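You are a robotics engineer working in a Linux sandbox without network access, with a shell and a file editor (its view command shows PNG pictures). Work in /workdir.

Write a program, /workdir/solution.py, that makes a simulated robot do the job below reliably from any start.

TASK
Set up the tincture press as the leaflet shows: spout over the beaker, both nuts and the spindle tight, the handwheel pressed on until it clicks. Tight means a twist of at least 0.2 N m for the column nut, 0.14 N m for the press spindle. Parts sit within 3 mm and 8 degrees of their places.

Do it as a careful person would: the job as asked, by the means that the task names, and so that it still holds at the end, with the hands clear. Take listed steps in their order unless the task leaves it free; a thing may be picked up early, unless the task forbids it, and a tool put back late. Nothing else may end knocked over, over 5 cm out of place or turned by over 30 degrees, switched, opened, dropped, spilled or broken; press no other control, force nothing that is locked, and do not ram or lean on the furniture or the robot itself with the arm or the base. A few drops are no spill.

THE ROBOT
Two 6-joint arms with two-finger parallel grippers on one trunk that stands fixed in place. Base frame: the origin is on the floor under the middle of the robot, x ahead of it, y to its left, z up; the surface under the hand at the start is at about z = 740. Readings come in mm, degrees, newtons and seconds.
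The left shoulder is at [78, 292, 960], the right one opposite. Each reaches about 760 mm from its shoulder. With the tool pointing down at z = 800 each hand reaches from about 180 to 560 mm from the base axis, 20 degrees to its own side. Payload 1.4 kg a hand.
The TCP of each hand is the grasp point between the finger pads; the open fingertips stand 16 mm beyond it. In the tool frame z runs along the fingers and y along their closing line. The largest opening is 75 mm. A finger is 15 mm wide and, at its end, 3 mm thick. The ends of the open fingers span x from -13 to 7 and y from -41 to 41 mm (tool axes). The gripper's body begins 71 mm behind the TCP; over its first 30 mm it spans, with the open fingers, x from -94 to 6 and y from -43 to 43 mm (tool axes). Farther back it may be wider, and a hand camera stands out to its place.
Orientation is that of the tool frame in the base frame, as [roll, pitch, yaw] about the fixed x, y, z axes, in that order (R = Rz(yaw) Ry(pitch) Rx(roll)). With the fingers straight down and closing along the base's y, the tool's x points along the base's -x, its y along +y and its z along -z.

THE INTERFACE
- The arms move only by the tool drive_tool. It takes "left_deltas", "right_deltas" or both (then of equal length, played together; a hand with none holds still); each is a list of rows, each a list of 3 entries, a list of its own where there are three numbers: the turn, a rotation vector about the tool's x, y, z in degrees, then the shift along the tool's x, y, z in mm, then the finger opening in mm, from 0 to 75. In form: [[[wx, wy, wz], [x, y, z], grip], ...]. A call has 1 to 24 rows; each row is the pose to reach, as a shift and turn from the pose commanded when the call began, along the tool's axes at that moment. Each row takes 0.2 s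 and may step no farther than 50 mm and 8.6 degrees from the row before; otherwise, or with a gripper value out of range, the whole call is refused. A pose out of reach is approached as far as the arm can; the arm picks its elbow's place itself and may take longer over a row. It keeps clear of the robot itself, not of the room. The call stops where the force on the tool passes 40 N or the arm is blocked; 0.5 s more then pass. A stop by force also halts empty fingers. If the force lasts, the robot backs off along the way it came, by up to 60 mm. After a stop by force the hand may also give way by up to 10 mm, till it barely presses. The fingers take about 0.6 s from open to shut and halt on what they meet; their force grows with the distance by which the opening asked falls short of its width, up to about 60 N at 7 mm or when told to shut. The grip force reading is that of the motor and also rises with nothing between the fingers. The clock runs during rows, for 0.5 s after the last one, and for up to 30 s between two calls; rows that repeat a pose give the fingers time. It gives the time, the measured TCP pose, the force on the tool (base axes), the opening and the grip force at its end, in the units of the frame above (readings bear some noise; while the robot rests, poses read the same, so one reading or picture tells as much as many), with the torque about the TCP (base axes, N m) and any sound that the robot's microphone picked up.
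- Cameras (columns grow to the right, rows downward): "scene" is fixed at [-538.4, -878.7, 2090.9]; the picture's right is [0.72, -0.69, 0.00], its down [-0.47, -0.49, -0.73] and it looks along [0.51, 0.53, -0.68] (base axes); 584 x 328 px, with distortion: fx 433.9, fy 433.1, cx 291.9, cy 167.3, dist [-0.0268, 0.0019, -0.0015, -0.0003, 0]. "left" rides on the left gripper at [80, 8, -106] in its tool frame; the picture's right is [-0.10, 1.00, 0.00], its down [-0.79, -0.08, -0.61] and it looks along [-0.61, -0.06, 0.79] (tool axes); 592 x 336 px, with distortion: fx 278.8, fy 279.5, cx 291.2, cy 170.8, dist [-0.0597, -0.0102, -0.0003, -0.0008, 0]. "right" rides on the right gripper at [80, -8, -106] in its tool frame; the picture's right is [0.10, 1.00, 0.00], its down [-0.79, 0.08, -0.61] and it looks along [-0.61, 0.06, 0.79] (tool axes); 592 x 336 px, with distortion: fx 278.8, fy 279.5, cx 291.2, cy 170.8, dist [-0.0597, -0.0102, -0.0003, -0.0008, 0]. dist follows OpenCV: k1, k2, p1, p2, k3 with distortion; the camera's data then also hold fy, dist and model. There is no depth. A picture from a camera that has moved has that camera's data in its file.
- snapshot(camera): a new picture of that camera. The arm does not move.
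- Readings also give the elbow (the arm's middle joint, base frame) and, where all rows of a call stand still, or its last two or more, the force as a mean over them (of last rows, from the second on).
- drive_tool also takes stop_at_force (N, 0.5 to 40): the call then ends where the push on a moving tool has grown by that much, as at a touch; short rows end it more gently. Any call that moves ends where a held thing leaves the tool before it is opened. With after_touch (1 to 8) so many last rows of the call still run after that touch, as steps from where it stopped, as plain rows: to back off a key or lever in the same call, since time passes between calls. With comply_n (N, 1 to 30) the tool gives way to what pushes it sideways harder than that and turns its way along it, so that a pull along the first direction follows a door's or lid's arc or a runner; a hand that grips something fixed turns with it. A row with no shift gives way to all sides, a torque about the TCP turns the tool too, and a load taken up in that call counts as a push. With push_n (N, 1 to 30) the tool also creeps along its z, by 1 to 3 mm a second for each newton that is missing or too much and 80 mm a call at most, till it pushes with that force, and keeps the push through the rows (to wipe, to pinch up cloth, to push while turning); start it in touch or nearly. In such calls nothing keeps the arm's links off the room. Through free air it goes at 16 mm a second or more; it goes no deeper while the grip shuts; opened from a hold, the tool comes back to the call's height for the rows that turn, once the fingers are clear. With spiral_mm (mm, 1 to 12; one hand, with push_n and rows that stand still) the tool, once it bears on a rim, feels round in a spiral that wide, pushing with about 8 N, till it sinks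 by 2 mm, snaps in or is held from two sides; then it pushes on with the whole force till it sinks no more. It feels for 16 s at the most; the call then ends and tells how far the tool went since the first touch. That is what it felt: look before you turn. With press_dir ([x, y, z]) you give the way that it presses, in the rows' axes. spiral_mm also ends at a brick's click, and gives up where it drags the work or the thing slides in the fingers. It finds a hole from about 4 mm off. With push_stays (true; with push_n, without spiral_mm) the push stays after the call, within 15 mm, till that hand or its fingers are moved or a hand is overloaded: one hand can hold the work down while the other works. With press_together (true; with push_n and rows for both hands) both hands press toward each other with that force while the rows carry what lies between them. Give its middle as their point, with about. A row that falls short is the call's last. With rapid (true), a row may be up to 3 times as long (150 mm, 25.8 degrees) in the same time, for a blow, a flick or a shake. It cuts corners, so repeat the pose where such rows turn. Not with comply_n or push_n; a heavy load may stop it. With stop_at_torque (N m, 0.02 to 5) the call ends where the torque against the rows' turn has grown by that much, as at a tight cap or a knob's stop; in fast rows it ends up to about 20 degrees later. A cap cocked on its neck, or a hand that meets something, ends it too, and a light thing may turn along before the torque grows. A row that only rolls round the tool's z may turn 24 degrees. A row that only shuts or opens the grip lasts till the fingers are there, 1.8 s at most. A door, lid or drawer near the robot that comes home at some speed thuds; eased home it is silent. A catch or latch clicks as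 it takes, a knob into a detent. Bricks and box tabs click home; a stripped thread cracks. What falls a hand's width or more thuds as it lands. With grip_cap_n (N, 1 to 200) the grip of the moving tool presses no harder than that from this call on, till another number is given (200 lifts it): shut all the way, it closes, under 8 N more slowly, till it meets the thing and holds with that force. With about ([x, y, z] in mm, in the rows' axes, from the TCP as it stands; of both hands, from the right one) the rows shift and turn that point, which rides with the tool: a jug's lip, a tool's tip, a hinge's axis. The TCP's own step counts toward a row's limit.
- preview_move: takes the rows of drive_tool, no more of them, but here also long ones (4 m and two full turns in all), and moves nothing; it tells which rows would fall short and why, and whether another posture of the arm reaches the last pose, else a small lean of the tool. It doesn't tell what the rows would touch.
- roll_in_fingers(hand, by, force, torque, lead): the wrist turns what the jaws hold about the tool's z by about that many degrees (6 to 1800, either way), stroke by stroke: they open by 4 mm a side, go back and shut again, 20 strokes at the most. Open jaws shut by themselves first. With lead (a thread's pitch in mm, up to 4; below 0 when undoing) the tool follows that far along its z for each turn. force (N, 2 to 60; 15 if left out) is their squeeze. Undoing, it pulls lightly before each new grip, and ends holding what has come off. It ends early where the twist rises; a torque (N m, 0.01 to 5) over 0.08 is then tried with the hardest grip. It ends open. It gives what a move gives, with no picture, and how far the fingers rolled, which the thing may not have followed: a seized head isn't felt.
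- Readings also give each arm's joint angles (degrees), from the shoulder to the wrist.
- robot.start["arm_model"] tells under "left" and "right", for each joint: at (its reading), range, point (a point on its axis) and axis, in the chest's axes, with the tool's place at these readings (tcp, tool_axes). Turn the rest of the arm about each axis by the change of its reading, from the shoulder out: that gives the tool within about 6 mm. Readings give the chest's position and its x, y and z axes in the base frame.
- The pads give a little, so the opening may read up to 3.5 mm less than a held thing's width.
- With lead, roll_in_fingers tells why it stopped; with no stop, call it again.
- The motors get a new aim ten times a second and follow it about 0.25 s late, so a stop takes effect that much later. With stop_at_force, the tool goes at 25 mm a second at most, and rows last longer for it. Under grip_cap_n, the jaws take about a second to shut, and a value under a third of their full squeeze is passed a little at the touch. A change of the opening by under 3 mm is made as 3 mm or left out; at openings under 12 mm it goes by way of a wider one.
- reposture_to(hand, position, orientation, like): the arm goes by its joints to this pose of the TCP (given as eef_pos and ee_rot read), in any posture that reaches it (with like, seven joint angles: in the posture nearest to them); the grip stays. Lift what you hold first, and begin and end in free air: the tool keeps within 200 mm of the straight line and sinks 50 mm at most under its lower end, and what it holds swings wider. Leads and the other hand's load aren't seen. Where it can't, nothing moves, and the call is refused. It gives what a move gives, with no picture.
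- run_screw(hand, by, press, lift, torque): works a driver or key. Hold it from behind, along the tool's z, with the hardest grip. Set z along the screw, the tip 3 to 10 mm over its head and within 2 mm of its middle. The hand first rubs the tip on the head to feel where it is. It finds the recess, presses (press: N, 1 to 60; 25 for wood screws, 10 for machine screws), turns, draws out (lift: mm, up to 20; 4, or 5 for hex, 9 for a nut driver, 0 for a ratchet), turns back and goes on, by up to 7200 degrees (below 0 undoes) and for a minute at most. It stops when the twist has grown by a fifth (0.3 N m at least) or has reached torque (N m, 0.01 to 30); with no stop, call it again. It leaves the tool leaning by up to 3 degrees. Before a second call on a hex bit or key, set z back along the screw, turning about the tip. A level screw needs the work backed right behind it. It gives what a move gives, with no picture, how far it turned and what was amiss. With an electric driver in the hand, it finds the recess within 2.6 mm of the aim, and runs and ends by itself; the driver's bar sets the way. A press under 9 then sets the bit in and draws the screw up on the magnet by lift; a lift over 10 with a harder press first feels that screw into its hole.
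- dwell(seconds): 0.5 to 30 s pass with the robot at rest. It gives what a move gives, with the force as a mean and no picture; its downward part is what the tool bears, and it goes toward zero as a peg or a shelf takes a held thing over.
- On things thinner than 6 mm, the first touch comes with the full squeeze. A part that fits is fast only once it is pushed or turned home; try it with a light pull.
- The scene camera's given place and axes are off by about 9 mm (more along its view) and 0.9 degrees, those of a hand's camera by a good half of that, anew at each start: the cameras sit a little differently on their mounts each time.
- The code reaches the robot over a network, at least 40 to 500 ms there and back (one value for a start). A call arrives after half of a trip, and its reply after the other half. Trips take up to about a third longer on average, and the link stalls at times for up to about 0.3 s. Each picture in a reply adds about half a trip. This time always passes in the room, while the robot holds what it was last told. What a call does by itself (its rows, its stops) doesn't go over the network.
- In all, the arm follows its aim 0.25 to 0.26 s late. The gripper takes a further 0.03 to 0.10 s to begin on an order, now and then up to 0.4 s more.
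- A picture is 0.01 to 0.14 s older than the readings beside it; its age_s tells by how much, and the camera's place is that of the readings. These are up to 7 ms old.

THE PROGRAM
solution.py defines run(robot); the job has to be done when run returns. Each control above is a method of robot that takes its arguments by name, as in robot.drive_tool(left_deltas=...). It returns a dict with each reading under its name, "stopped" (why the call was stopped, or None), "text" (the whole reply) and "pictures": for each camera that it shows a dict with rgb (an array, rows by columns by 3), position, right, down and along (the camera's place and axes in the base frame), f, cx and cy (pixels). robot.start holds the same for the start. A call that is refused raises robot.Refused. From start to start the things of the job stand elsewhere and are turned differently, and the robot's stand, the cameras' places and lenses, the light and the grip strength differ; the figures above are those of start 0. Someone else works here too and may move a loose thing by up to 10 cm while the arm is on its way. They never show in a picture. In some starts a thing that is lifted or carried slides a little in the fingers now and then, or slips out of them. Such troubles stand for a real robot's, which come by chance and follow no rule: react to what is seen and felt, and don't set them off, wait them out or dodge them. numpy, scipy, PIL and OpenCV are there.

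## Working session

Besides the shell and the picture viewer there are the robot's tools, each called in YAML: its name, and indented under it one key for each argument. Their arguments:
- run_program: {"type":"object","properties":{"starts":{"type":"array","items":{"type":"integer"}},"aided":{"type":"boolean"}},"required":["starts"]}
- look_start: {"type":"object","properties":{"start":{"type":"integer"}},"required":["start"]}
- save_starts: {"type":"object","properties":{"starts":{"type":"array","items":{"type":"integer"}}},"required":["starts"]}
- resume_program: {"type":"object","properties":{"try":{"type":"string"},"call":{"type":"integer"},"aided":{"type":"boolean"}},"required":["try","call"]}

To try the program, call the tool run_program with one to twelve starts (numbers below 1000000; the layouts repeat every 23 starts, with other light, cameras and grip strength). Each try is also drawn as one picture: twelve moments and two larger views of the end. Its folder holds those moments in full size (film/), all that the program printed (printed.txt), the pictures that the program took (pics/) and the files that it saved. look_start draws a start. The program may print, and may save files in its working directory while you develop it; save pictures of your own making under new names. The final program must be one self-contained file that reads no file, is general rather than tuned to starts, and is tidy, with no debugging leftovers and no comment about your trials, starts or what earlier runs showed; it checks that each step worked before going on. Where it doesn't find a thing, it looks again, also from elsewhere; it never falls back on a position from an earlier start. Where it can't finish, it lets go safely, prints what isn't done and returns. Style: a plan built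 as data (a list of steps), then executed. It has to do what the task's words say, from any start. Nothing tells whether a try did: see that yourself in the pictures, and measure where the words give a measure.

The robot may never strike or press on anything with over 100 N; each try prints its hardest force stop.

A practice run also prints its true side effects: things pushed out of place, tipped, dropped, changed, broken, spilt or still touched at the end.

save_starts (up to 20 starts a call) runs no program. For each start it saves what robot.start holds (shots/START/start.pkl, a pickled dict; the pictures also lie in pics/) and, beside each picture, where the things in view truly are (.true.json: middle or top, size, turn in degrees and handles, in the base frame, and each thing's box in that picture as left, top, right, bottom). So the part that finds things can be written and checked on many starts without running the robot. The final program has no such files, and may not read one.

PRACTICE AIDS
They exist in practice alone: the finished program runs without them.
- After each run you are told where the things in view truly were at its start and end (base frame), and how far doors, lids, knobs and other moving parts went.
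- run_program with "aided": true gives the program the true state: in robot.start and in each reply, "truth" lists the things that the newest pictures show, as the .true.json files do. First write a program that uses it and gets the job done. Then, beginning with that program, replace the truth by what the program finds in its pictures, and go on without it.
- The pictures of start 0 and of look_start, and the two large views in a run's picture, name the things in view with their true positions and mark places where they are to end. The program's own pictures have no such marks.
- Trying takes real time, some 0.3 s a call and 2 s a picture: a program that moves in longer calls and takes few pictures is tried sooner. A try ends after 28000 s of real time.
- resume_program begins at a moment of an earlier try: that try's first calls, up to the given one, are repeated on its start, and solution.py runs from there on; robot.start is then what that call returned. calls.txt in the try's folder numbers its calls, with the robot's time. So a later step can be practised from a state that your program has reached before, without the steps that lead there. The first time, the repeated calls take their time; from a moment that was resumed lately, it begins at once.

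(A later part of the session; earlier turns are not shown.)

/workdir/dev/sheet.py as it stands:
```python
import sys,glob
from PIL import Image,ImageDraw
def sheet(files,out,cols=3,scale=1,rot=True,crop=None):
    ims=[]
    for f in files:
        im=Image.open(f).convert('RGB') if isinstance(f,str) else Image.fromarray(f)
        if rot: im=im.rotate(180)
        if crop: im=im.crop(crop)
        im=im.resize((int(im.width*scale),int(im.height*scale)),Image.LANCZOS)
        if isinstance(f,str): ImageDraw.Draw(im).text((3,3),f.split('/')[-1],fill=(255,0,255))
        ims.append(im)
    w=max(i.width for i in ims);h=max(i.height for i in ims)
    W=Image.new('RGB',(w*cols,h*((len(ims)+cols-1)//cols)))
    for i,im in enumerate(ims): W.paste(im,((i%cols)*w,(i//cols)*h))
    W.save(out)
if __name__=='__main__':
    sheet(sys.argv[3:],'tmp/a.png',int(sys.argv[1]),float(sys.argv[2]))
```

View /workdir/tmp/a.png

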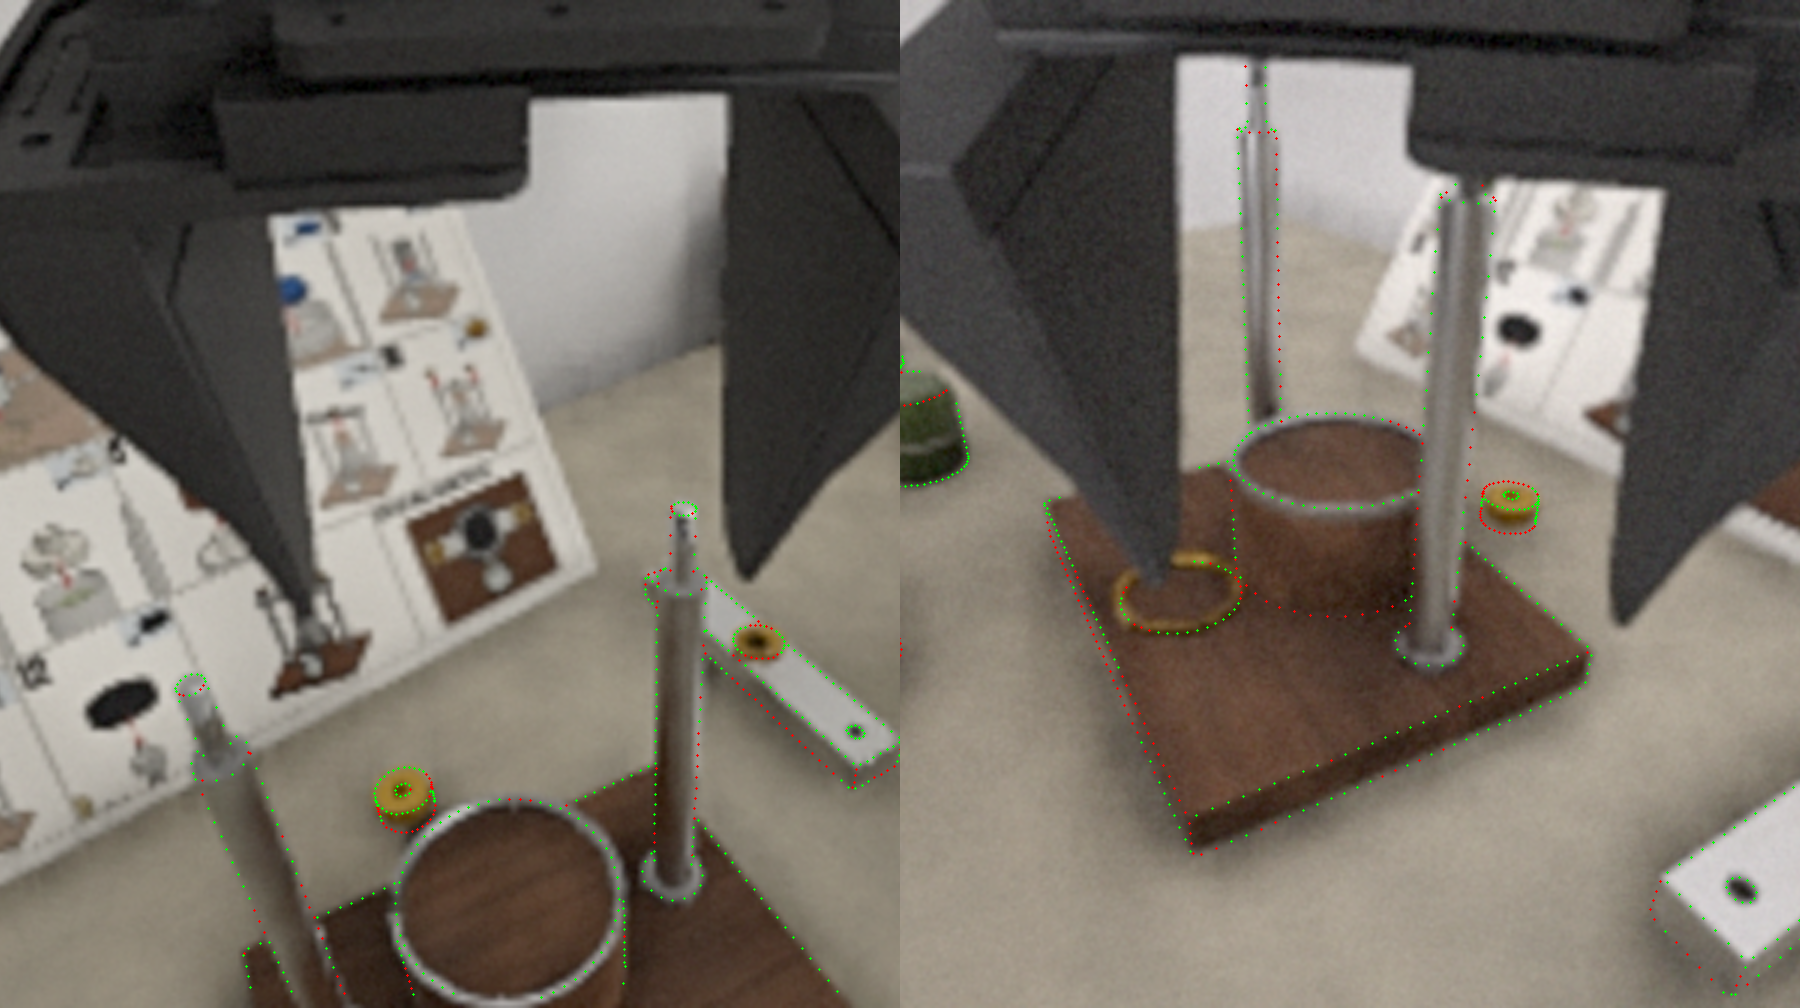

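View /workdir/tmp/b.png

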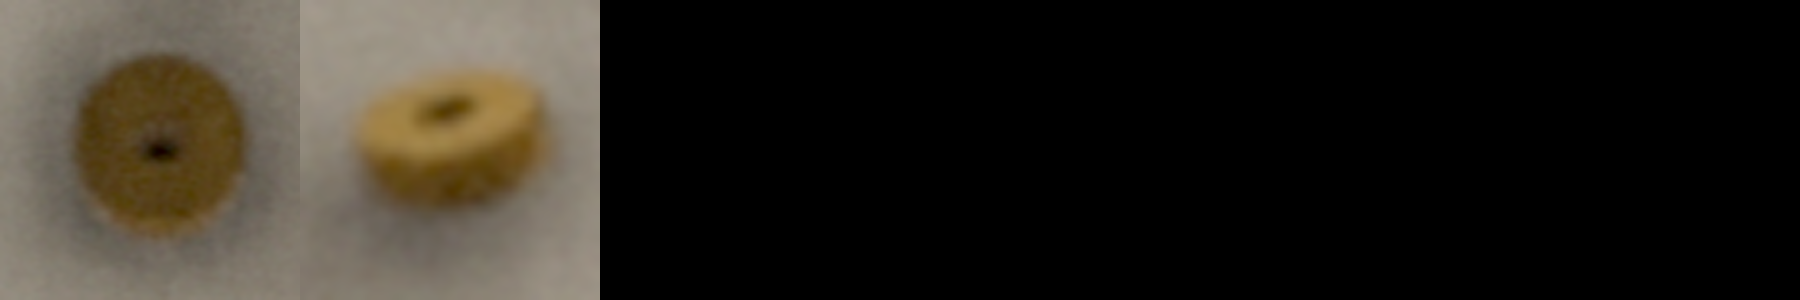

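```bash
cd /workdir && ls -la . dev runs tmp && cat dev/lib0.py && cat dev/vis0.py
```

```text
.:
total 40
drwxr-xr-x  8 agent agent 4096 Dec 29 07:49 .
drwxr-xr-x 22 root  root  4096 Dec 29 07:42 ..
drwxr-xr-x  2 agent agent 4096 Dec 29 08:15 dev
drwxr-xr-x  2 agent agent 4096 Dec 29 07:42 pics
drwxr-xr-x  8 agent agent 4096 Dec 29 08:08 runs
drwxr-xr-x 28 agent agent 4096 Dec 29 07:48 shots
-rw-r--r--  1 agent agent 4257 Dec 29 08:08 solution.py
drwxr-xr-x  3 agent agent 4096 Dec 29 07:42 start0
drwxr-xr-x  2 agent agent 4096 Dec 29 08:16 tmp

dev:
total 48
drwxr-xr-x 2 agent agent 4096 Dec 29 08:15 .
drwxr-xr-x 8 agent agent 4096 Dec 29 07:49 ..
-rw-r--r-- 1 agent agent 4608 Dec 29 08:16 ba.py
-rw-r--r-- 1 agent agent  569 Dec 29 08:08 e1.py
-rw-r--r-- 1 agent agent 3603 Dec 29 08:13 finger.py
-rw-r--r-- 1 agent agent  900 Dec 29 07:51 kin0.py
-rw-r--r-- 1 agent agent 3688 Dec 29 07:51 lib0.py
-rw-r--r-- 1 agent agent 1736 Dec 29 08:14 shapes0.py
-rw-r--r-- 1 agent agent  788 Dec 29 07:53 sheet.py
-rw-r--r-- 1 agent agent 7563 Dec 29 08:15 vis0.py

runs:
total 32
drwxr-xr-x 8 agent agent 4096 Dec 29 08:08 .
drwxr-xr-x 8 agent agent 4096 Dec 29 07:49 ..
drwxr-xr-x 3 agent agent 4096 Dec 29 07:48 003_start1
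drwxr-xr-x 4 agent agent 4096 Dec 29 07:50 004_start1
drwxr-xr-x 4 agent agent 4096 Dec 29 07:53 005_start11
drwxr-xr-x 4 agent agent 4096 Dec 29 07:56 006_start1
drwxr-xr-x 4 agent agent 4096 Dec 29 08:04 007_start1
drwxr-xr-x 4 agent agent 4096 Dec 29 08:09 008_start1

tmp:
total 1596
drwxr-xr-x 2 agent agent    4096 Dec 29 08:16 .
drwxr-xr-x 8 agent agent    4096 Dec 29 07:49 ..
-rw-r--r-- 1 agent agent 1491531 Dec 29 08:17 a.png
-rw-r--r-- 1 agent agent  114617 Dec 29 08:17 b.png
-rw-r--r-- 1 agent agent    7214 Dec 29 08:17 ba.pkl
-rw-r--r-- 1 agent agent     959 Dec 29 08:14 t.py
-rw-r--r-- 1 agent agent     705 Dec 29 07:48 tab.py
import numpy as np, time, pickle
from scipy.spatial.transform import Rotation as Rot
np.set_printoptions(suppress=True,precision=1,linewidth=200)
def rpy(a): return Rot.from_euler('xyz',a,degrees=True).as_matrix()
def rv(v): return Rot.from_rotvec(np.asarray(v,float),degrees=True).as_matrix()
def torv(R): return Rot.from_matrix(R).as_rotvec(degrees=True)
DOWN=np.diag([-1.,1,-1])
def Rz(a): return rv([0,0,a])
def Ry(a): return rv([0,a,0])
def Rx(a): return rv([a,0,0])
SIDE={'left':1,'right':-1}
LO=np.array([-148,-88,2,-88,2,-118.]);HI=np.array([173,118,175,88,178,118.])
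def fk(h,q):
    s=SIDE[h];A=Rz(-s*q[0]);p=np.array([60,300.*s,960])+A@[20,0,0]
    A2=A@Ry(q[1]);p=p+A2@[0,0,264]
    A3=A2@Ry(q[2]-90);p=p+A3@[245,0,60]
    A4=A3@Ry(q[3]-90);p=p+A4@[0,0,-74]
    R=A4@Rx(s*(q[4]-90))@Rz(s*q[5])@DOWN
    return p+R@[44,0,166.3],R
def ik(h,p,R):
    s=SIDE[h];W=np.asarray(p,float)-R@[44,0,166.3]-[60,300.*s,960]
    a=np.degrees(np.arctan2(W[1],W[0]));M=Rz(-a)@R@DOWN
    ph,be,ga=Rot.from_matrix(M).as_euler('YXZ',degrees=True)
    r=np.hypot(W[0],W[1])-20+74*np.sin(np.radians(ph));z=W[2]+74*np.cos(np.radians(ph))
    l1,l2=264,np.hypot(245,60);d=np.hypot(r,z)
    c=(d*d-l1*l1-l2*l2)/(2*l1*l2)
    if c>1: return None
    e=np.arccos(c);q2=np.degrees(np.arctan2(r,z)-np.arctan2(l2*np.sin(e),l1+l2*np.cos(e)))
    q3=np.degrees(e)+13.76
    return np.array([-s*a,q2,q3,ph+180-q2-q3,90+s*be,s*ga])
def margin(h,p,R):
    q=ik(h,p,R)
    if q is None: return -99
    return min((q-LO).min(),(HI-q).min(),q[2]-20)
def az(h,p): return np.degrees(np.arctan2(p[1]-300*SIDE[h],p[0]-60))
CAM={'left':np.array([80,8,-106.]),'right':np.array([80,-8,-106.])}
class Arm:
    def __init__(s,robot,h):
        s.r=robot;s.h=h;s.last=robot.start
        s.p=s.pos().copy();s.R=s.rot();s.g=robot.start[h+'_opening']
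        s.g=min(75,s.g);s.log=[]
    def pos(s): return np.array(s.last[s.h+'_eef_pos'])
    def rot(s): return rpy(s.last[s.h+'_ee_rot'])
    def q(s): return np.array(s.last[s.h+'_joint angles'])[[0,1,3,4,5,6]]
    def go(s,p=None,R=None,g=None,step=40,astep=8,hold=0,**kw):
        p=s.p if p is None else np.array(p,float);R=s.R if R is None else R
        if g is not None: s.g=g
        for t in np.linspace(0.1,1,10):
            m=margin(s.h,s.p+(p-s.p)*t,s.R@rv(torv(s.R.T@R)*t))
            if m<0.5:
                print('UNREACHABLE',s.h,p,t,ik(s.h,p,R));return None
        while True:
            d=s.R.T@(p-s.p);w=torv(s.R.T@R)
            n=max(1,int(np.ceil(max(np.linalg.norm(d)/step,np.linalg.norm(w)/astep))))
            m=min(n,24-hold)
            rows=[[(w*(i+1)/n).tolist(),(d*(i+1)/n).tolist(),s.g] for i in range(m)]
            rows+= [rows[-1]]*hold
            s.last=s.r.drive_tool(**{s.h+'_deltas':rows},**kw)
            s.p=s.p+s.R@d*m/n;s.R=s.R@rv(w*m/n)
            if 'out of reach' in s.last['text']: print('REACH',[l for l in s.last['text'].split('\n') if 'reach' in l])
            if s.last['stopped']:
                print('STOP',s.last['stopped']);s.p=s.pos();s.R=s.rot();break
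            if m==n:break
        return s.last
    def rep(s,tag=''):
        print(tag,s.h[0],'t',s.last['time_s'],'cmd',s.p.round(1),'err',(s.pos()-s.p).round(1),'rerr',torv(s.rot()@s.R.T).round(1),'F',s.last[s.h+'_ft_force'],'q',s.q(),'open',s.last[s.h+'_opening'])
    def snap(s,tag='',cam=None):
        r=s.r.snapshot(camera=cam or s.h)
        LOG.append(dict(tag=tag,hand=s.h,cam=cam or s.h,cmd=(s.p.copy(),s.R.copy()),read={k:v for k,v in s.last.items() if k not in('pictures','text')},pic=r['pictures'][cam or s.h],truth=r.get('truth')))
        return r['pictures'][cam or s.h]
LOG=[]
def dump(n='log.pkl'): pickle.dump(LOG,open(n,'wb'))
from lib0 import *
import cv2
def pose(R=None,p=None):
    T=np.eye(4)
    if R is not None:T[:3,:3]=R
    if p is not None:T[:3,3]=p
    return T
def inv(T): return pose(T[:3,:3].T,-T[:3,:3].T@T[:3,3])
def app(T,P): return P@T[:3,:3].T+T[:3,3]
def rvf(v): return cv2.Rodrigues(np.radians(np.asarray(v,float)))[0]
def exp6(x): return pose(rvf(x[3:6]),x[:3])
def log6(T): return np.r_[T[:3,3],torv(T[:3,:3])]
def mount(h):
    s=SIDE[h];al=np.array([-.6095,-.0597*s,.7905]);rt=np.array([-.0975*s,.9952,0]);al/=np.linalg.norm(al);rt-=al*(al@rt);rt/=np.linalg.norm(rt)
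    return pose(np.c_[rt,np.cross(al,rt),al],[79.5,7.4*s,-106.2])
class View:
    def __init__(s,pic):
        s.rgb=pic['rgb'];s.im=cv2.GaussianBlur(pic['rgb'].astype(np.float32),(0,0),0.6)
        s.f=np.array([pic['f'],pic['fy']]);s.c=np.array([pic['cx'],pic['cy']]);s.d=pic['dist']
        s.T=pose(np.c_[pic['right'],pic['down'],pic['along']],pic['position']);s.H,s.W=s.im.shape[:2]
        s.mask=np.zeros((s.H,s.W),np.uint8)
    def proj(s,P):
        z=np.maximum(P[...,2],1);x=P[...,0]/z;y=P[...,1]/z;r=np.minimum(x*x+y*y,2.4);k1,k2,p1,p2,k3=s.d
        g=1+r*(k1+r*(k2+r*k3))
        return np.stack([x*g+2*p1*x*y+p2*(r+2*x*x),y*g+p1*(r+2*y*y)+2*p2*x*y],-1)*s.f+s.c
    def free(s,uv,m=3):
        ok=(uv[...,0]>m)&(uv[...,0]<s.W-1-m)&(uv[...,1]>m)&(uv[...,1]<s.H-1-m)
        i=np.clip(uv[...,1].round().astype(int),0,s.H-1);j=np.clip(uv[...,0].round().astype(int),0,s.W-1)
        return ok&(s.mask[i,j]==0)
    def sample(s,uv):
        sh=uv.shape[:-1];m=uv.reshape(sh[0],-1,2).astype(np.float32)
        return cv2.remap(s.im,m,None,cv2.INTER_LINEAR,borderMode=cv2.BORDER_REPLICATE).reshape(*sh,3)
    def measure(s,uv,n,ridge,rng):
        t=np.arange(-rng-2,rng+2.01,.5);tg=n[:,::-1]*[1,-1]
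        pr=s.sample(uv[:,None,None]+t[None,:,None,None]*n[:,None,None]+np.array([-1.5,0,1.5])[None,None,:,None]*tg[:,None,None]).mean(2)
        st=np.linalg.norm(pr[:,5:-3]-pr[:,3:-5],axis=2)
        rd=np.linalg.norm(pr[:,4:-4]-(pr[:,8:]+pr[:,:-8])/2,axis=2)*.6
        g=np.where(ridge[:,None],rd,st);t=t[4:-4]
        lvl=pr.mean((1,2))
        pk=np.zeros_like(g,bool);pk[:,1:-1]=(g[:,1:-1]>=g[:,:-2])&(g[:,1:-1]>g[:,2:])
        sc=np.sqrt(g)*pk*np.exp(-.5*(t/(rng*.7))**2);k=np.clip(sc.argmax(1),1,len(t)-2);i=np.arange(len(k))
        a,b,c=g[i,k-1],g[i,k],g[i,k+1]
        d=t[k]+.25*(a-c)/np.minimum(a-2*b+c,-1e-6)*pk[i,k]
        w=np.clip((b/(3+.05*lvl)-.7)/1.5,0,1)*pk[i,k]
        return d,w
def circ(r,z,c=(0,0),n=None):
    n=n or int(max(12,r*2.2));a=(np.arange(n)+.5)*2*np.pi/n
    return np.c_[c[0]+r*np.cos(a),c[1]+r*np.sin(a),np.full(n,z)],np.c_[-np.sin(a),np.cos(a),np.zeros(n)]
def seg(a,b,n):
    a=np.array(a,float);b=np.array(b,float);t=(np.arange(n)+.5)/n
    return a+(b-a)*t[:,None],np.tile((b-a)/np.linalg.norm(b-a),(n,1))
def sides(r,z0,z1,c,eye,n):
    d=eye[:2]-c;L=np.linalg.norm(d);a=np.arctan2(d[1],d[0]);b=np.arccos(min(1,r/L))
    return [seg([c[0]+r*np.cos(a+k*b),c[1]+r*np.sin(a+k*b),z0],[c[0]+r*np.cos(a+k*b),c[1]+r*np.sin(a+k*b),z1],n) for k in(1,-1)]
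def outline(shape,eye):
    E=[]
    for e in shape:
        k=e[0]
        if k in('cyl','tube'):
            _,r,z0,z1,c,use,n=e;c=np.array(c,float)
            if 't' in use:E.append((*circ(r,z1,c,n),0))
            if 'b' in use:E.append((*circ(r,z0,c,n),0))
            if 's' in use:E+=[(*x,0) for x in sides(r,z0,z1,c,eye,max(2,n//4))]
        elif k in('ring','wire'):E.append((*circ(e[1],e[2],e[3],e[4]),k=='wire'))
        elif k=='line':E.append((*seg(*e[1:]),0))
        elif k=='box':
            lo,hi,ns,use=e[1:]
            for ax in range(3):
                u,v=[i for i in range(3) if i!=ax]
                for a in(lo,hi):
                    for b in(lo,hi):
                        if ax<2 and b is lo and 'b' not in use:continue
                        p=np.array(lo,float);p[u]=a[u];p[v]=b[v];q=p.copy();q[ax]=hi[ax];E.append((*seg(p,q,ns[ax]),0))
    return np.vstack([e[0] for e in E]),np.vstack([e[1] for e in E]),np.concatenate([np.full(len(e[0]),bool(e[2])) for e in E]),np.concatenate([np.full(len(e[0]),i) for i,e in enumerate(E)])
def hidden(shape,eye,P,eps=.3):
    D=eye-P;D[np.abs(D)<1e-6]=1e-6;h=np.zeros(len(P),bool);t0=1/np.linalg.norm(D,axis=1)
    for e in shape:
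        if e[0] in('cyl','tube'):
            _,r,z0,z1,c=e[:5];o=P[:,:2]-c;a=(D[:,:2]**2).sum(1);b=(o*D[:,:2]).sum(1);q=b*b-a*((o*o).sum(1)-(r-eps)**2)
            sq=np.sqrt(np.maximum(q,0));u,v=(-b-sq)/a,(-b+sq)/a;za,zb=(z0+eps-P[:,2])/D[:,2],(z1-eps-P[:,2])/D[:,2]
            lo=np.maximum(np.minimum(za,zb),t0);hi=np.minimum(np.maximum(za,zb),1)
            h|=(q>0)&((np.maximum(u,lo)<np.minimum(v,hi)) if e[0]=='cyl' else (((u>lo)&(u<hi))|((v>lo)&(v<hi))))
        elif e[0]=='box':
            a=(np.array(e[1])+eps-P)/D;b=(np.array(e[2])-eps-P)/D
            h|=np.maximum(np.minimum(a,b).max(1),t0)<np.minimum(np.maximum(a,b).min(1),1)
    return h
def draw(v,uv,d=None,w=None,n=None,S=3,im=None,gam=.65):
    if im is None: im=cv2.resize((255*(v.rgb/255.)**gam).astype(np.uint8),None,fx=S,fy=S,interpolation=cv2.INTER_CUBIC)
    for i,p in enumerate(uv):
        col=(0,255,0) if w is None or w[i]>.3 else (255,0,0)
        cv2.circle(im,tuple(((p+.5)*S-.5).round().astype(int).tolist()),1,col,-1)
    return im
FING=np.array([[-8.36,-0.12,13.25,-43.27,-1.68,-27.13],[7.11,-2.64,12.95,6.61,-7.1,-9.8],[7.1,-8.47,-15.53,6.92,-22.85,-49.58],[3.0,-24.25,-62.44,-10.0,-24.28,-62.4],[-7.64,0.12,12.42,-36.09,1.47,-20.13],[7.04,3.04,13.08,6.91,6.75,-7.13],[7.08,7.59,-12.45,6.64,20.31,-41.87],[5.44,24.47,-50.0,4.77,25.06,-63.89]])
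def geo(v,T,P,D):
    uv=v.proj(app(T,P));t=v.proj(app(T,P+D*.1))-uv;t/=np.linalg.norm(t,axis=1)[:,None]+1e-9;return uv,t[:,::-1]*[1,-1]
def finger_edges(h,g):
    o=[seg(l[:3]+[0,np.sign(l[4])*g/2,0],l[3:]+[0,np.sign(l[4])*g/2,0],14) for l in FING];m=[1,SIDE[h],1]
    return np.vstack([a for a,b in o])*m,np.vstack([b for a,b in o])*m
def camT(h,c):
    T=mount(h).copy();T[:3,3]+=c[:3];T[:3,:3]=rvf(c[3:])@T[:3,:3];return T
def set_mask(v,h,g,M):
    Ti=inv(M);v.mask[:]=0;m=[1,SIDE[h],1]
    for s in(1,-1):
        for pts in([[7,0,16],[-7,0,16],[7,3,16],[7,7,-10],[-29,0,-10]],[[7,7,-10],[7,0,-10],[-29,0,-10],[7,24,-47],[6,25,-66],[-60,0,-47],[-30,25,-66],[-60,0,-66]]):
            P=(np.array(pts,float)*[1,s,1]+[0,s*g/2,0])*m
            cv2.fillConvexPoly(v.mask,cv2.convexHull(v.proj(app(Ti,P)).round().astype(np.int32)),1)
    for x0,x1,y0,y1,z0,z1 in((-10,7,g/2-33,g/2+20,-76,-65),(-60,6,-43,43,-100,-75)):
        P=np.array([[x,y,z] for x in(x0,x1) for y in(y0,y1) for z in(z0,z1)])*m
        cv2.fillConvexPoly(v.mask,cv2.convexHull(v.proj(app(Ti,P)).round().astype(np.int32)),1)
    v.mask=cv2.dilate(v.mask,np.ones((7,7),np.uint8))
def response(v,sig):
    if not hasattr(v,'_r'):v._r={}
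    if sig not in v._r:
        im=cv2.GaussianBlur(v.im,(0,0),.8);gx=cv2.Sobel(im,-1,1,0)/8;gy=cv2.Sobel(im,-1,0,1)/8;lv=cv2.GaussianBlur(im.mean(2),(0,0),3)
        o=[]
        for a in np.arange(8)*np.pi/8:
            g=np.linalg.norm(gx*np.cos(a)+gy*np.sin(a),axis=2)/(2+.04*lv);o.append(g*g/(1+g*g))
        o=np.array(o,np.float32);o=o-np.roll(o,4,0)*.7;o[:,v.mask>0]=0
        v._r[sig]=np.array([cv2.GaussianBlur(x,(0,0),sig) for x in o]) if sig else o
        v._r[sig][:,[0,-1]]=0;v._r[sig][:,:,[0,-1]]=0
    return v._r[sig]
def lookup(v,uv,n,sig):
    b=np.round(np.arctan2(n[...,1],n[...,0])/np.pi*8).astype(int)%8
    return response(v,sig)[b,np.clip(uv[...,1]+.5,0,v.H-1).astype(int),np.clip(uv[...,0]+.5,0,v.W-1).astype(int)]
```

```bash
cd /workdir && cat dev/shapes0.py dev/ba.py dev/finger.py; cat tmp/tab.py; cat dev/e1.py
```

```text
G0=dict(bh=18,py=15,pr=41,ph=58,wr=40,wz=61,cx=73,cr=8,ch=175,sr=4,by=-50,br=22,bwz=20,fr=11,fh=21,
 pis_h=12,pis_r=10,bas_r=28.3,pan_r=37.2,blk_r=7.5,bar_h=18,bush_r=13,bar_x=73,bar_hr=4.5,rest_r=7.5,plate_r=4,beak_z=34,pan_y=12,nut_r=4,spw=8,spz=15)
O=(0,0)
def shapes(g):
    g=type('G',(),g)
    base=[('box',(-100,-78,0),(100,78,g.bh),(40,32,4),'b'),('cyl',g.pr,g.bh,g.ph,(0,g.py),'bs',40),('wire',g.wr,g.wz,(0,g.py),60),('wire',g.br,g.bwz,(0,g.by),40)]
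    for s in(1,-1):
        c=(s*g.cx,g.py)
        base+=[('cyl',g.cr,g.fh+5,g.ch,c,'s',100),('cyl',g.cr,g.fh+5,g.ch,c,'t',12),('cyl',g.sr,g.ch,205,c,'st',16),('cyl',g.fr,g.bh,g.fh,c,'t',16)]
    return {'press base':base,
     'press piston':[('cyl',26.5,0,g.pis_h,O,'tbs',48),('cyl',g.pis_r,g.pis_h,29.5,O,'ts',24)],
     'press basket':[('tube',29,0,70,O,'sb',48),('wire',g.bas_r,70,O,48)],
     'drain plate':[('cyl',26.3,0,10,O,'tb',48),('ring',g.plate_r,10,O,12)],
     'herb bundle':[('cyl',23.5,2,46,O,'tsb',48)],
     'drip pan':[('tube',38,0,22,(0,g.pan_y),'sb',60),('wire',g.pan_r,22,(0,g.pan_y),60),('line',(g.spw,g.pan_y-40,g.spz),(g.spw,-50,g.spz),6),('line',(-g.spw,g.pan_y-40,g.spz),(-g.spw,-50,g.spz),6)],
     'pressure block':[('cyl',22,0,24,O,'tbs',48),('ring',g.blk_r,24,O,16)],
     'column nut':[('cyl',14,0,14,O,'tbs',32),('ring',g.nut_r,14,O,10)],
     'handwheel':[('cyl',29,0,18,O,'tbs',48)],
     'small beaker':[('cyl',20,0,40,O,'tbs',40),('wire',20,g.beak_z,O,40)],
     'screw rest':[('box',(-32,-32,0),(32,32,34),(14,14,6),'b'),('ring',g.rest_r,34,O,16)],
     'crossbar':[('box',(-88,-15,0),(88,15,g.bar_h),(36,7,4),'b'),('cyl',g.bush_r,g.bar_h,22,O,'t',28),('ring',g.bar_hr,g.bar_h,(g.bar_x,0),12),('ring',g.bar_hr,g.bar_h,(-g.bar_x,0),12)]}
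import sys;sys.path.insert(0,'dev')
from vis0 import *;from shapes0 import *
from PIL import Image
from scipy.optimize import least_squares
from scipy.sparse import lil_matrix
L=pickle.load(open('runs/007_start1/log.pkl','rb'))
C={'left':np.array([1.59,5.58,-5.81,.11,-.03,.06]),'right':np.array([-2.7,-.98,.21,.36,-.08,.39])}
G=dict(G0,py=23,ph=64,wz=66,by=-45,cx=72,wr=40.5,cr=8,ch=179,fr=12,fh=21,br=22.5,bwz=19,beak_z=35.5,bar_x=72,spw=6.5);S=shapes(G)
OB=[t for t in L[0]['truth'] if t['name'] in S]
O0=np.array([[*t['centre'][:2],t['yaw']] for t in OB],float);OX=O0.copy()
V=[]
for l in L:
    h=l['hand'];v=View(l['pic']);r=l['read'];v.M=camT(h,C[h]);v.E=pose(rpy(r[h+'_ee_rot']),r[h+'_eef_pos']);set_mask(v,h,75,v.M);v.h=h;V.append(v)
X=np.zeros((len(V),6))
def world(v,x,S,OX,vis=True):
    T=v.E@exp6(x)@v.M;eye=T[:3,3];Ps=[];Ds=[];Ks=[];Ts=[pose(rvf([0,0,o[2]]),[o[0],o[1],740]) for o in OX]
    for t,To in zip(OB,Ts):
        P,D,k,_=outline(S[t['name']],app(inv(To),eye));Ps.append(app(To,P));Ds.append(D@To[:3,:3].T);Ks.append(k)
    P=np.vstack(Ps)
    if not vis:return P
    ok=np.ones(len(P),bool)
    for t,To in zip(OB,Ts): ok&=~hidden(S[t['name']],app(inv(To),eye),app(inv(To),P))
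    ok&=app(inv(T),P)[:,2]>30
    return P,np.vstack(Ds),np.concatenate(Ks),ok,inv(T)
def coarse(v):
    P,D,k,ok,Ti=world(v,np.zeros(6),S,OX);uv,n=geo(v,Ti,P,D);ok&=v.free(uv,-15);P=app(inv(v.E),P[ok]);n=n[ok];P=P[::2];n=n[::2];best=(-1,)
    g=np.stack(np.meshgrid(np.arange(-9,9.1,1.5),np.arange(-9,9.1,1.5),np.arange(-12,12.1,3)),-1).reshape(-1,3)
    for rz in np.arange(-7,7.1,1):
        Q=P@rvf([0,0,rz]);s=lookup(v,v.proj(app(inv(v.M),Q[None]-g[:,None])),n[None],2).sum(1)
        if s.max()>best[0]:best=(s.max(),np.r_[rvf([0,0,rz])@g[s.argmax()],0,0,rz])
    return best[1]
X=pickle.load(open('tmp/ba.pkl','rb'))[0]
for i in range(21):X[i]=[0,3,-1,-1.5,0,4.6] if i in(1,4,6,11,12,13,15) else X[i]
keys=list(G);g0=np.array([G[k] for k in keys],float);g=g0.copy()
def jac(f,x,e=1e-3):
    r=f(x);return r,np.array([(f(x+e*d)-r)/e for d in np.eye(len(x))]).T
for it,rng in enumerate((7,7,5,5,4,4,3,3,3,2,2,2)):
    S=shapes(dict(zip(keys,g)));ng=len(g)+OX.size;N=ng+X.size;H=np.zeros((N,N));b=np.zeros(N);tot=[];free=it>=1
    Sg=[shapes(dict(zip(keys,g+.01*d))) for d in np.eye(len(g))]
    for i,v in enumerate(V):
        P,D,k,ok,Ti=world(v,X[i],S,OX);uv,n=geo(v,Ti,P,D);ok&=v.free(uv);d,w=v.measure(uv[ok],n[ok],k[ok],rng);n=n[ok]
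        v.show=(uv[ok],w*(np.abs(d)<1))
        f=lambda P,Ti=Ti:(v.proj(app(Ti,P[ok]))*n).sum(1);r0=f(P)
        J=[jac(lambda x:f(P,inv(v.E@exp6(x)@v.M)),X[i])[1]];idx=list(range(ng+6*i,ng+6*i+6))
        if free:
            J.append(np.array([(f(world(v,X[i],s,OX,False))-r0)/.01 for s in Sg]).T);idx+=list(range(len(g)))
            own=np.concatenate([np.full(len(outline(S[t['name']],np.array([500.,0,500]))[0]),j) for j,t in enumerate(OB)])[ok]
            Jo=np.zeros((ok.sum(),OX.size))
            for a in range(3):
                o=OX.copy();o[:,a]+=.01;Jo[np.arange(ok.sum()),own*3+a]=(f(world(v,X[i],S,o,False))-r0)/.01
            J.append(Jo);idx+=list(range(len(g),ng))
        J=np.hstack(J);W=w/(1+(d/(rng*.25))**2)/.7**2;H[np.ix_(idx,idx)]+=J.T@(J*W[:,None]);b[idx]+=J.T@(W*d);tot.append(np.abs(d[w>.5]))
    sig=np.r_[np.full(len(g),3.),np.full(OX.size,.3),np.tile([5,5,5,1.5,1.5,4],len(V))];cur=np.r_[g-g0,(OX-O0).ravel(),X.ravel()]
    dx=np.linalg.solve(H+np.diag(sig**-2.),b-cur/sig**2);g+=dx[:len(g)];OX+=dx[len(g):ng].reshape(-1,3);X+=dx[ng:].reshape(-1,6)
    print(rng,np.median(np.concatenate(tot)).round(3))
sd=np.sqrt(np.diag(np.linalg.inv(H+np.diag(sig**-2.))))[ng:].reshape(-1,6)
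print({k:round(float(x),2) for k,x in zip(keys,g)});print((OX-O0).round(1).tolist())
for i,v in list(enumerate(V))[:21]: print(i,v.h[0],X[i],sd[i],np.array(L[i]['read'][v.h+'_joint angles'])[[0,1,3,4,5,6]],len(tot[i]),np.median(tot[i]).round(2))
pickle.dump((X,sd,dict(zip(keys,g)),OX,OB),open('tmp/ba.pkl','wb'))
ims=[draw(V[i],V[i].show[0],w=V[i].show[1],S=3)[::-1,::-1][:,400:1300] for i in(19,41)];ims=[np.hstack(ims)]
Image.fromarray(np.vstack(ims)).save('tmp/a.png')

from sheet import sheet
cr=[]
for i in (17,19,20,35,39,40,41,26):
    v=V[i];Ti=inv(v.E@exp6(X[i])@v.M)
    for t in OB:
        if t['name']=='column nut':
            p=app(Ti,np.array(t['centre']));u=v.proj(p)
            if v.free(u[None],20)[0] and p[2]<300:
                s_=int(24*279/p[2]);c=cv2.getRectSubPix(v.rgb,(2*s_,2*s_),tuple(u));cr.append(cv2.resize((255*(c/255.)**.6).astype(np.uint8),(300,300),interpolation=cv2.INTER_CUBIC))
sheet(cr,'tmp/b.png',6)
import sys;sys.path.insert(0,'dev')
from vis0 import *
from scipy.optimize import least_squares
from scipy.sparse import lil_matrix
from PIL import Image
# lines: (side, a, b); side 0 = fixed body
L0=[(-1,[-6.5,0,12],[-36,-2,-32]),(-1,[7.2,-2.9,13],[6.9,-7.1,-9.8]),(-1,[7.4,-8.3,-15.6],[7.2,-22.8,-49.6]),(-1,[3,-24.4,-62.8],[-10,-24.5,-62.7]),
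    (1,[-7,0,12],[-30,2,-24]),(1,[7,2.6,13],[6.8,6.4,-7.2]),(1,[6.9,7.25,-12.6],[6.4,20,-42]),(1,[5,24.2,-50],[4.7,24.8,-63.9])]
V=[];cams=[]
L=pickle.load(open('runs/008_start1/log.pkl','rb'))
for l in L[:8]:
    h=l['hand'];g=l['read'][h+'_opening']
    if g>10: V.append((View(l['pic']),0 if h=='left' else 1,g))
cams=['left','right']
for s in list(range(2,25))+[0,46]:
    d=pickle.load(open(f'shots/{s}/start.pkl','rb'))
    for h in SIDE: V.append((View(d['pictures'][h]),len(cams),74.9));cams.append(h)
NP=14
def pts(X,g):
    o=[seg(X[i,0]+[0,l[0]*g/2,0],X[i,1]+[0,l[0]*g/2,0],NP) for i,l in enumerate(L0)]
    return np.vstack([a for a,b in o]),np.vstack([b for a,b in o])
X0=np.array([[l[1],l[2]] for l in L0],float);X=X0.copy()
def camT(h,c): 
    T=mount(h).copy();T[:3,3]+=c[:3];T[:3,:3]=rvf(c[3:])@T[:3,:3];return inv(T)@np.diag([1,SIDE[h],1,1.])
C=np.zeros((len(cams),6))
def geo(v,T,P,D):
    uv=v.proj(app(T,P));t=v.proj(app(T,P+D*.1))-uv;t/=np.linalg.norm(t,axis=1)[:,None];return uv,t[:,::-1]*[1,-1]
def coarse(v,k,g):
    P,D=pts(X,g);uv,n=geo(v,camT(cams[k],C[k]),P,D)
    G=np.stack(np.meshgrid(*[np.arange(-12,12.1,1)]*3),-1).reshape(-1,3);T=camT(cams[k],np.zeros(6))
    U=v.proj(app(T,P[None,::2]-G[:,None]*[1,SIDE[cams[k]],1]));gr=np.log(v.im.mean(2)+15)
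    f=lambda u:cv2.remap(gr,u.astype(np.float32),None,cv2.INTER_LINEAR,borderMode=cv2.BORDER_REPLICATE)
    sg=-SIDE[cams[k]]*np.repeat([-1,1,1,1,1,-1,-1,-1],NP//2)
    sc=np.clip((f(U+2*n[::2])-f(U-2*n[::2]))*sg,-.6,.6).mean(1);C[k,:3]=G[sc.argmax()];C[k,3:]=0;return sc.max(),sc.min()
for rep in range(1):
  o=[coarse(*x) for x in V if x[2]>70]
  if rep==0: print(np.array(o).round(2)[:4].tolist())
  for rng in (5,3,2,2,2,2):
    M=[]
    for v,k,g in V:
        uv,n=geo(v,camT(cams[k],C[k]),*pts(X,g));d,w=v.measure(uv,n,np.zeros(len(uv),bool),rng);M.append((uv+d[:,None]*n,n,w*v.free(uv)))
    def res(x):
        X=x[:X0.size].reshape(X0.shape);C=x[X0.size:].reshape(-1,6);o=[];PP={}
        for (v,k,g),(u,n,w) in zip(V,M):
            if g not in PP:PP[g]=pts(X,g)[0]
            r=((v.proj(app(camT(cams[k],C[k]),PP[g]))-u)*n).sum(1);o.append(w*np.arcsinh(r/.4))
        sig=np.full(X0.shape,2.);sig[:]=3
        al=[(X[i,j]-X0[i,j])@(X0[i,1]-X0[i,0])/np.linalg.norm(X0[i,1]-X0[i,0])*5 for i in range(len(X)) for j in(0,1)]+[50*(X[0,0,1]+X[4,0,1])]
        return np.concatenate(o+[((X-X0)/sig).ravel(),al,(C/[3,3,3,.3,.3,.3]).ravel()])
    x=np.r_[X.ravel(),C.ravel()];r=res(x);S=lil_matrix((len(r),len(x)));S[:,:X0.size]=1;m=NP*len(L0)
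    for i,(v,k,g) in enumerate(V):S[i*m:(i+1)*m,X0.size+6*k:X0.size+6*k+6]=1
    for j in range(C.size):S[len(r)-C.size+j,X0.size+j]=1
    s=least_squares(res,x,jac_sparsity=S,max_nfev=15,x_scale='jac');X=s.x[:X0.size].reshape(X0.shape);C=s.x[X0.size:].reshape(-1,6);print(rng,s.cost)
np.set_printoptions(precision=2)
print(X.reshape(-1,6).round(2).tolist());rr=np.sinh(s.fun[:m*len(V)].reshape(len(V),-1,NP))*.4;print(np.median(np.abs(rr),(0,2)),np.median(rr,0).round(1));print(C.mean(0),C.std(0));print(C[:8])
ims=[]
for i in (0,2,3,6,9,12):
    v,k,g=V[i];uv,n=geo(v,camT(cams[k],C[k]),*pts(X,g));ims.append(draw(v,uv,S=2)[200:,140:1040])
Image.fromarray(np.vstack([np.hstack(ims[i:i+2]) for i in(0,2,4)])).save('tmp/a.png')
import json,pickle,glob,numpy as np
for s in list(range(25))+[46]:
    T={}
    for c in ('scene','left','right'):
        for t in json.load(open(f'shots/{s}/pics/000_{c}.true.json'))['things']:
            T[(t['name'],tuple(t['centre']))]=t
    d=pickle.load(open(f'shots/{s}/start.pkl','rb'))
    print(s,'L',d['left_eef_pos'],'R',d['right_eef_pos'],'cam',d['pictures']['scene']['position'],d['pictures']['scene']['rgb'].shape,d['pictures']['left']['rgb'].shape,d['pictures']['left']['f'])
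    o=[]
    for k,t in sorted(T.items()):
        if 'yaw' in t: o.append(f"{t['name'].split()[-1]}({t['centre'][0]:.0f},{t['centre'][1]:.0f},{t['centre'][2]:.0f}|{t['yaw']:.0f})")
    print('   ',' '.join(o))
def run(robot):
    A={h:Arm(robot,h) for h in SIDE}
    for h,a in A.items():
        s=SIDE[h]
        a.go([350,330*s,1020],Ry(-30)@DOWN)
        a.go([520,330*s,1150],Ry(-80)@DOWN)
        for g in (75,50,25,0):
            a.go(g=g,hold=5);a.snap('finger')
        a.go(g=75)
    l,r=A['left'],A['right']
    l.go([400,130,1060],Rz(-75)@Ry(-70)@DOWN);l.rep()
    r.go([400,-200,1020],Ry(-25)@DOWN);r.rep()
    for yaw,pit in ((0,25),(45,25),(85,20),(-60,25)):
        r.go([390,-150,990],Rz(yaw)@Ry(-pit)@DOWN,hold=4);r.rep();r.snap('other',cam='left')
    dump()
```

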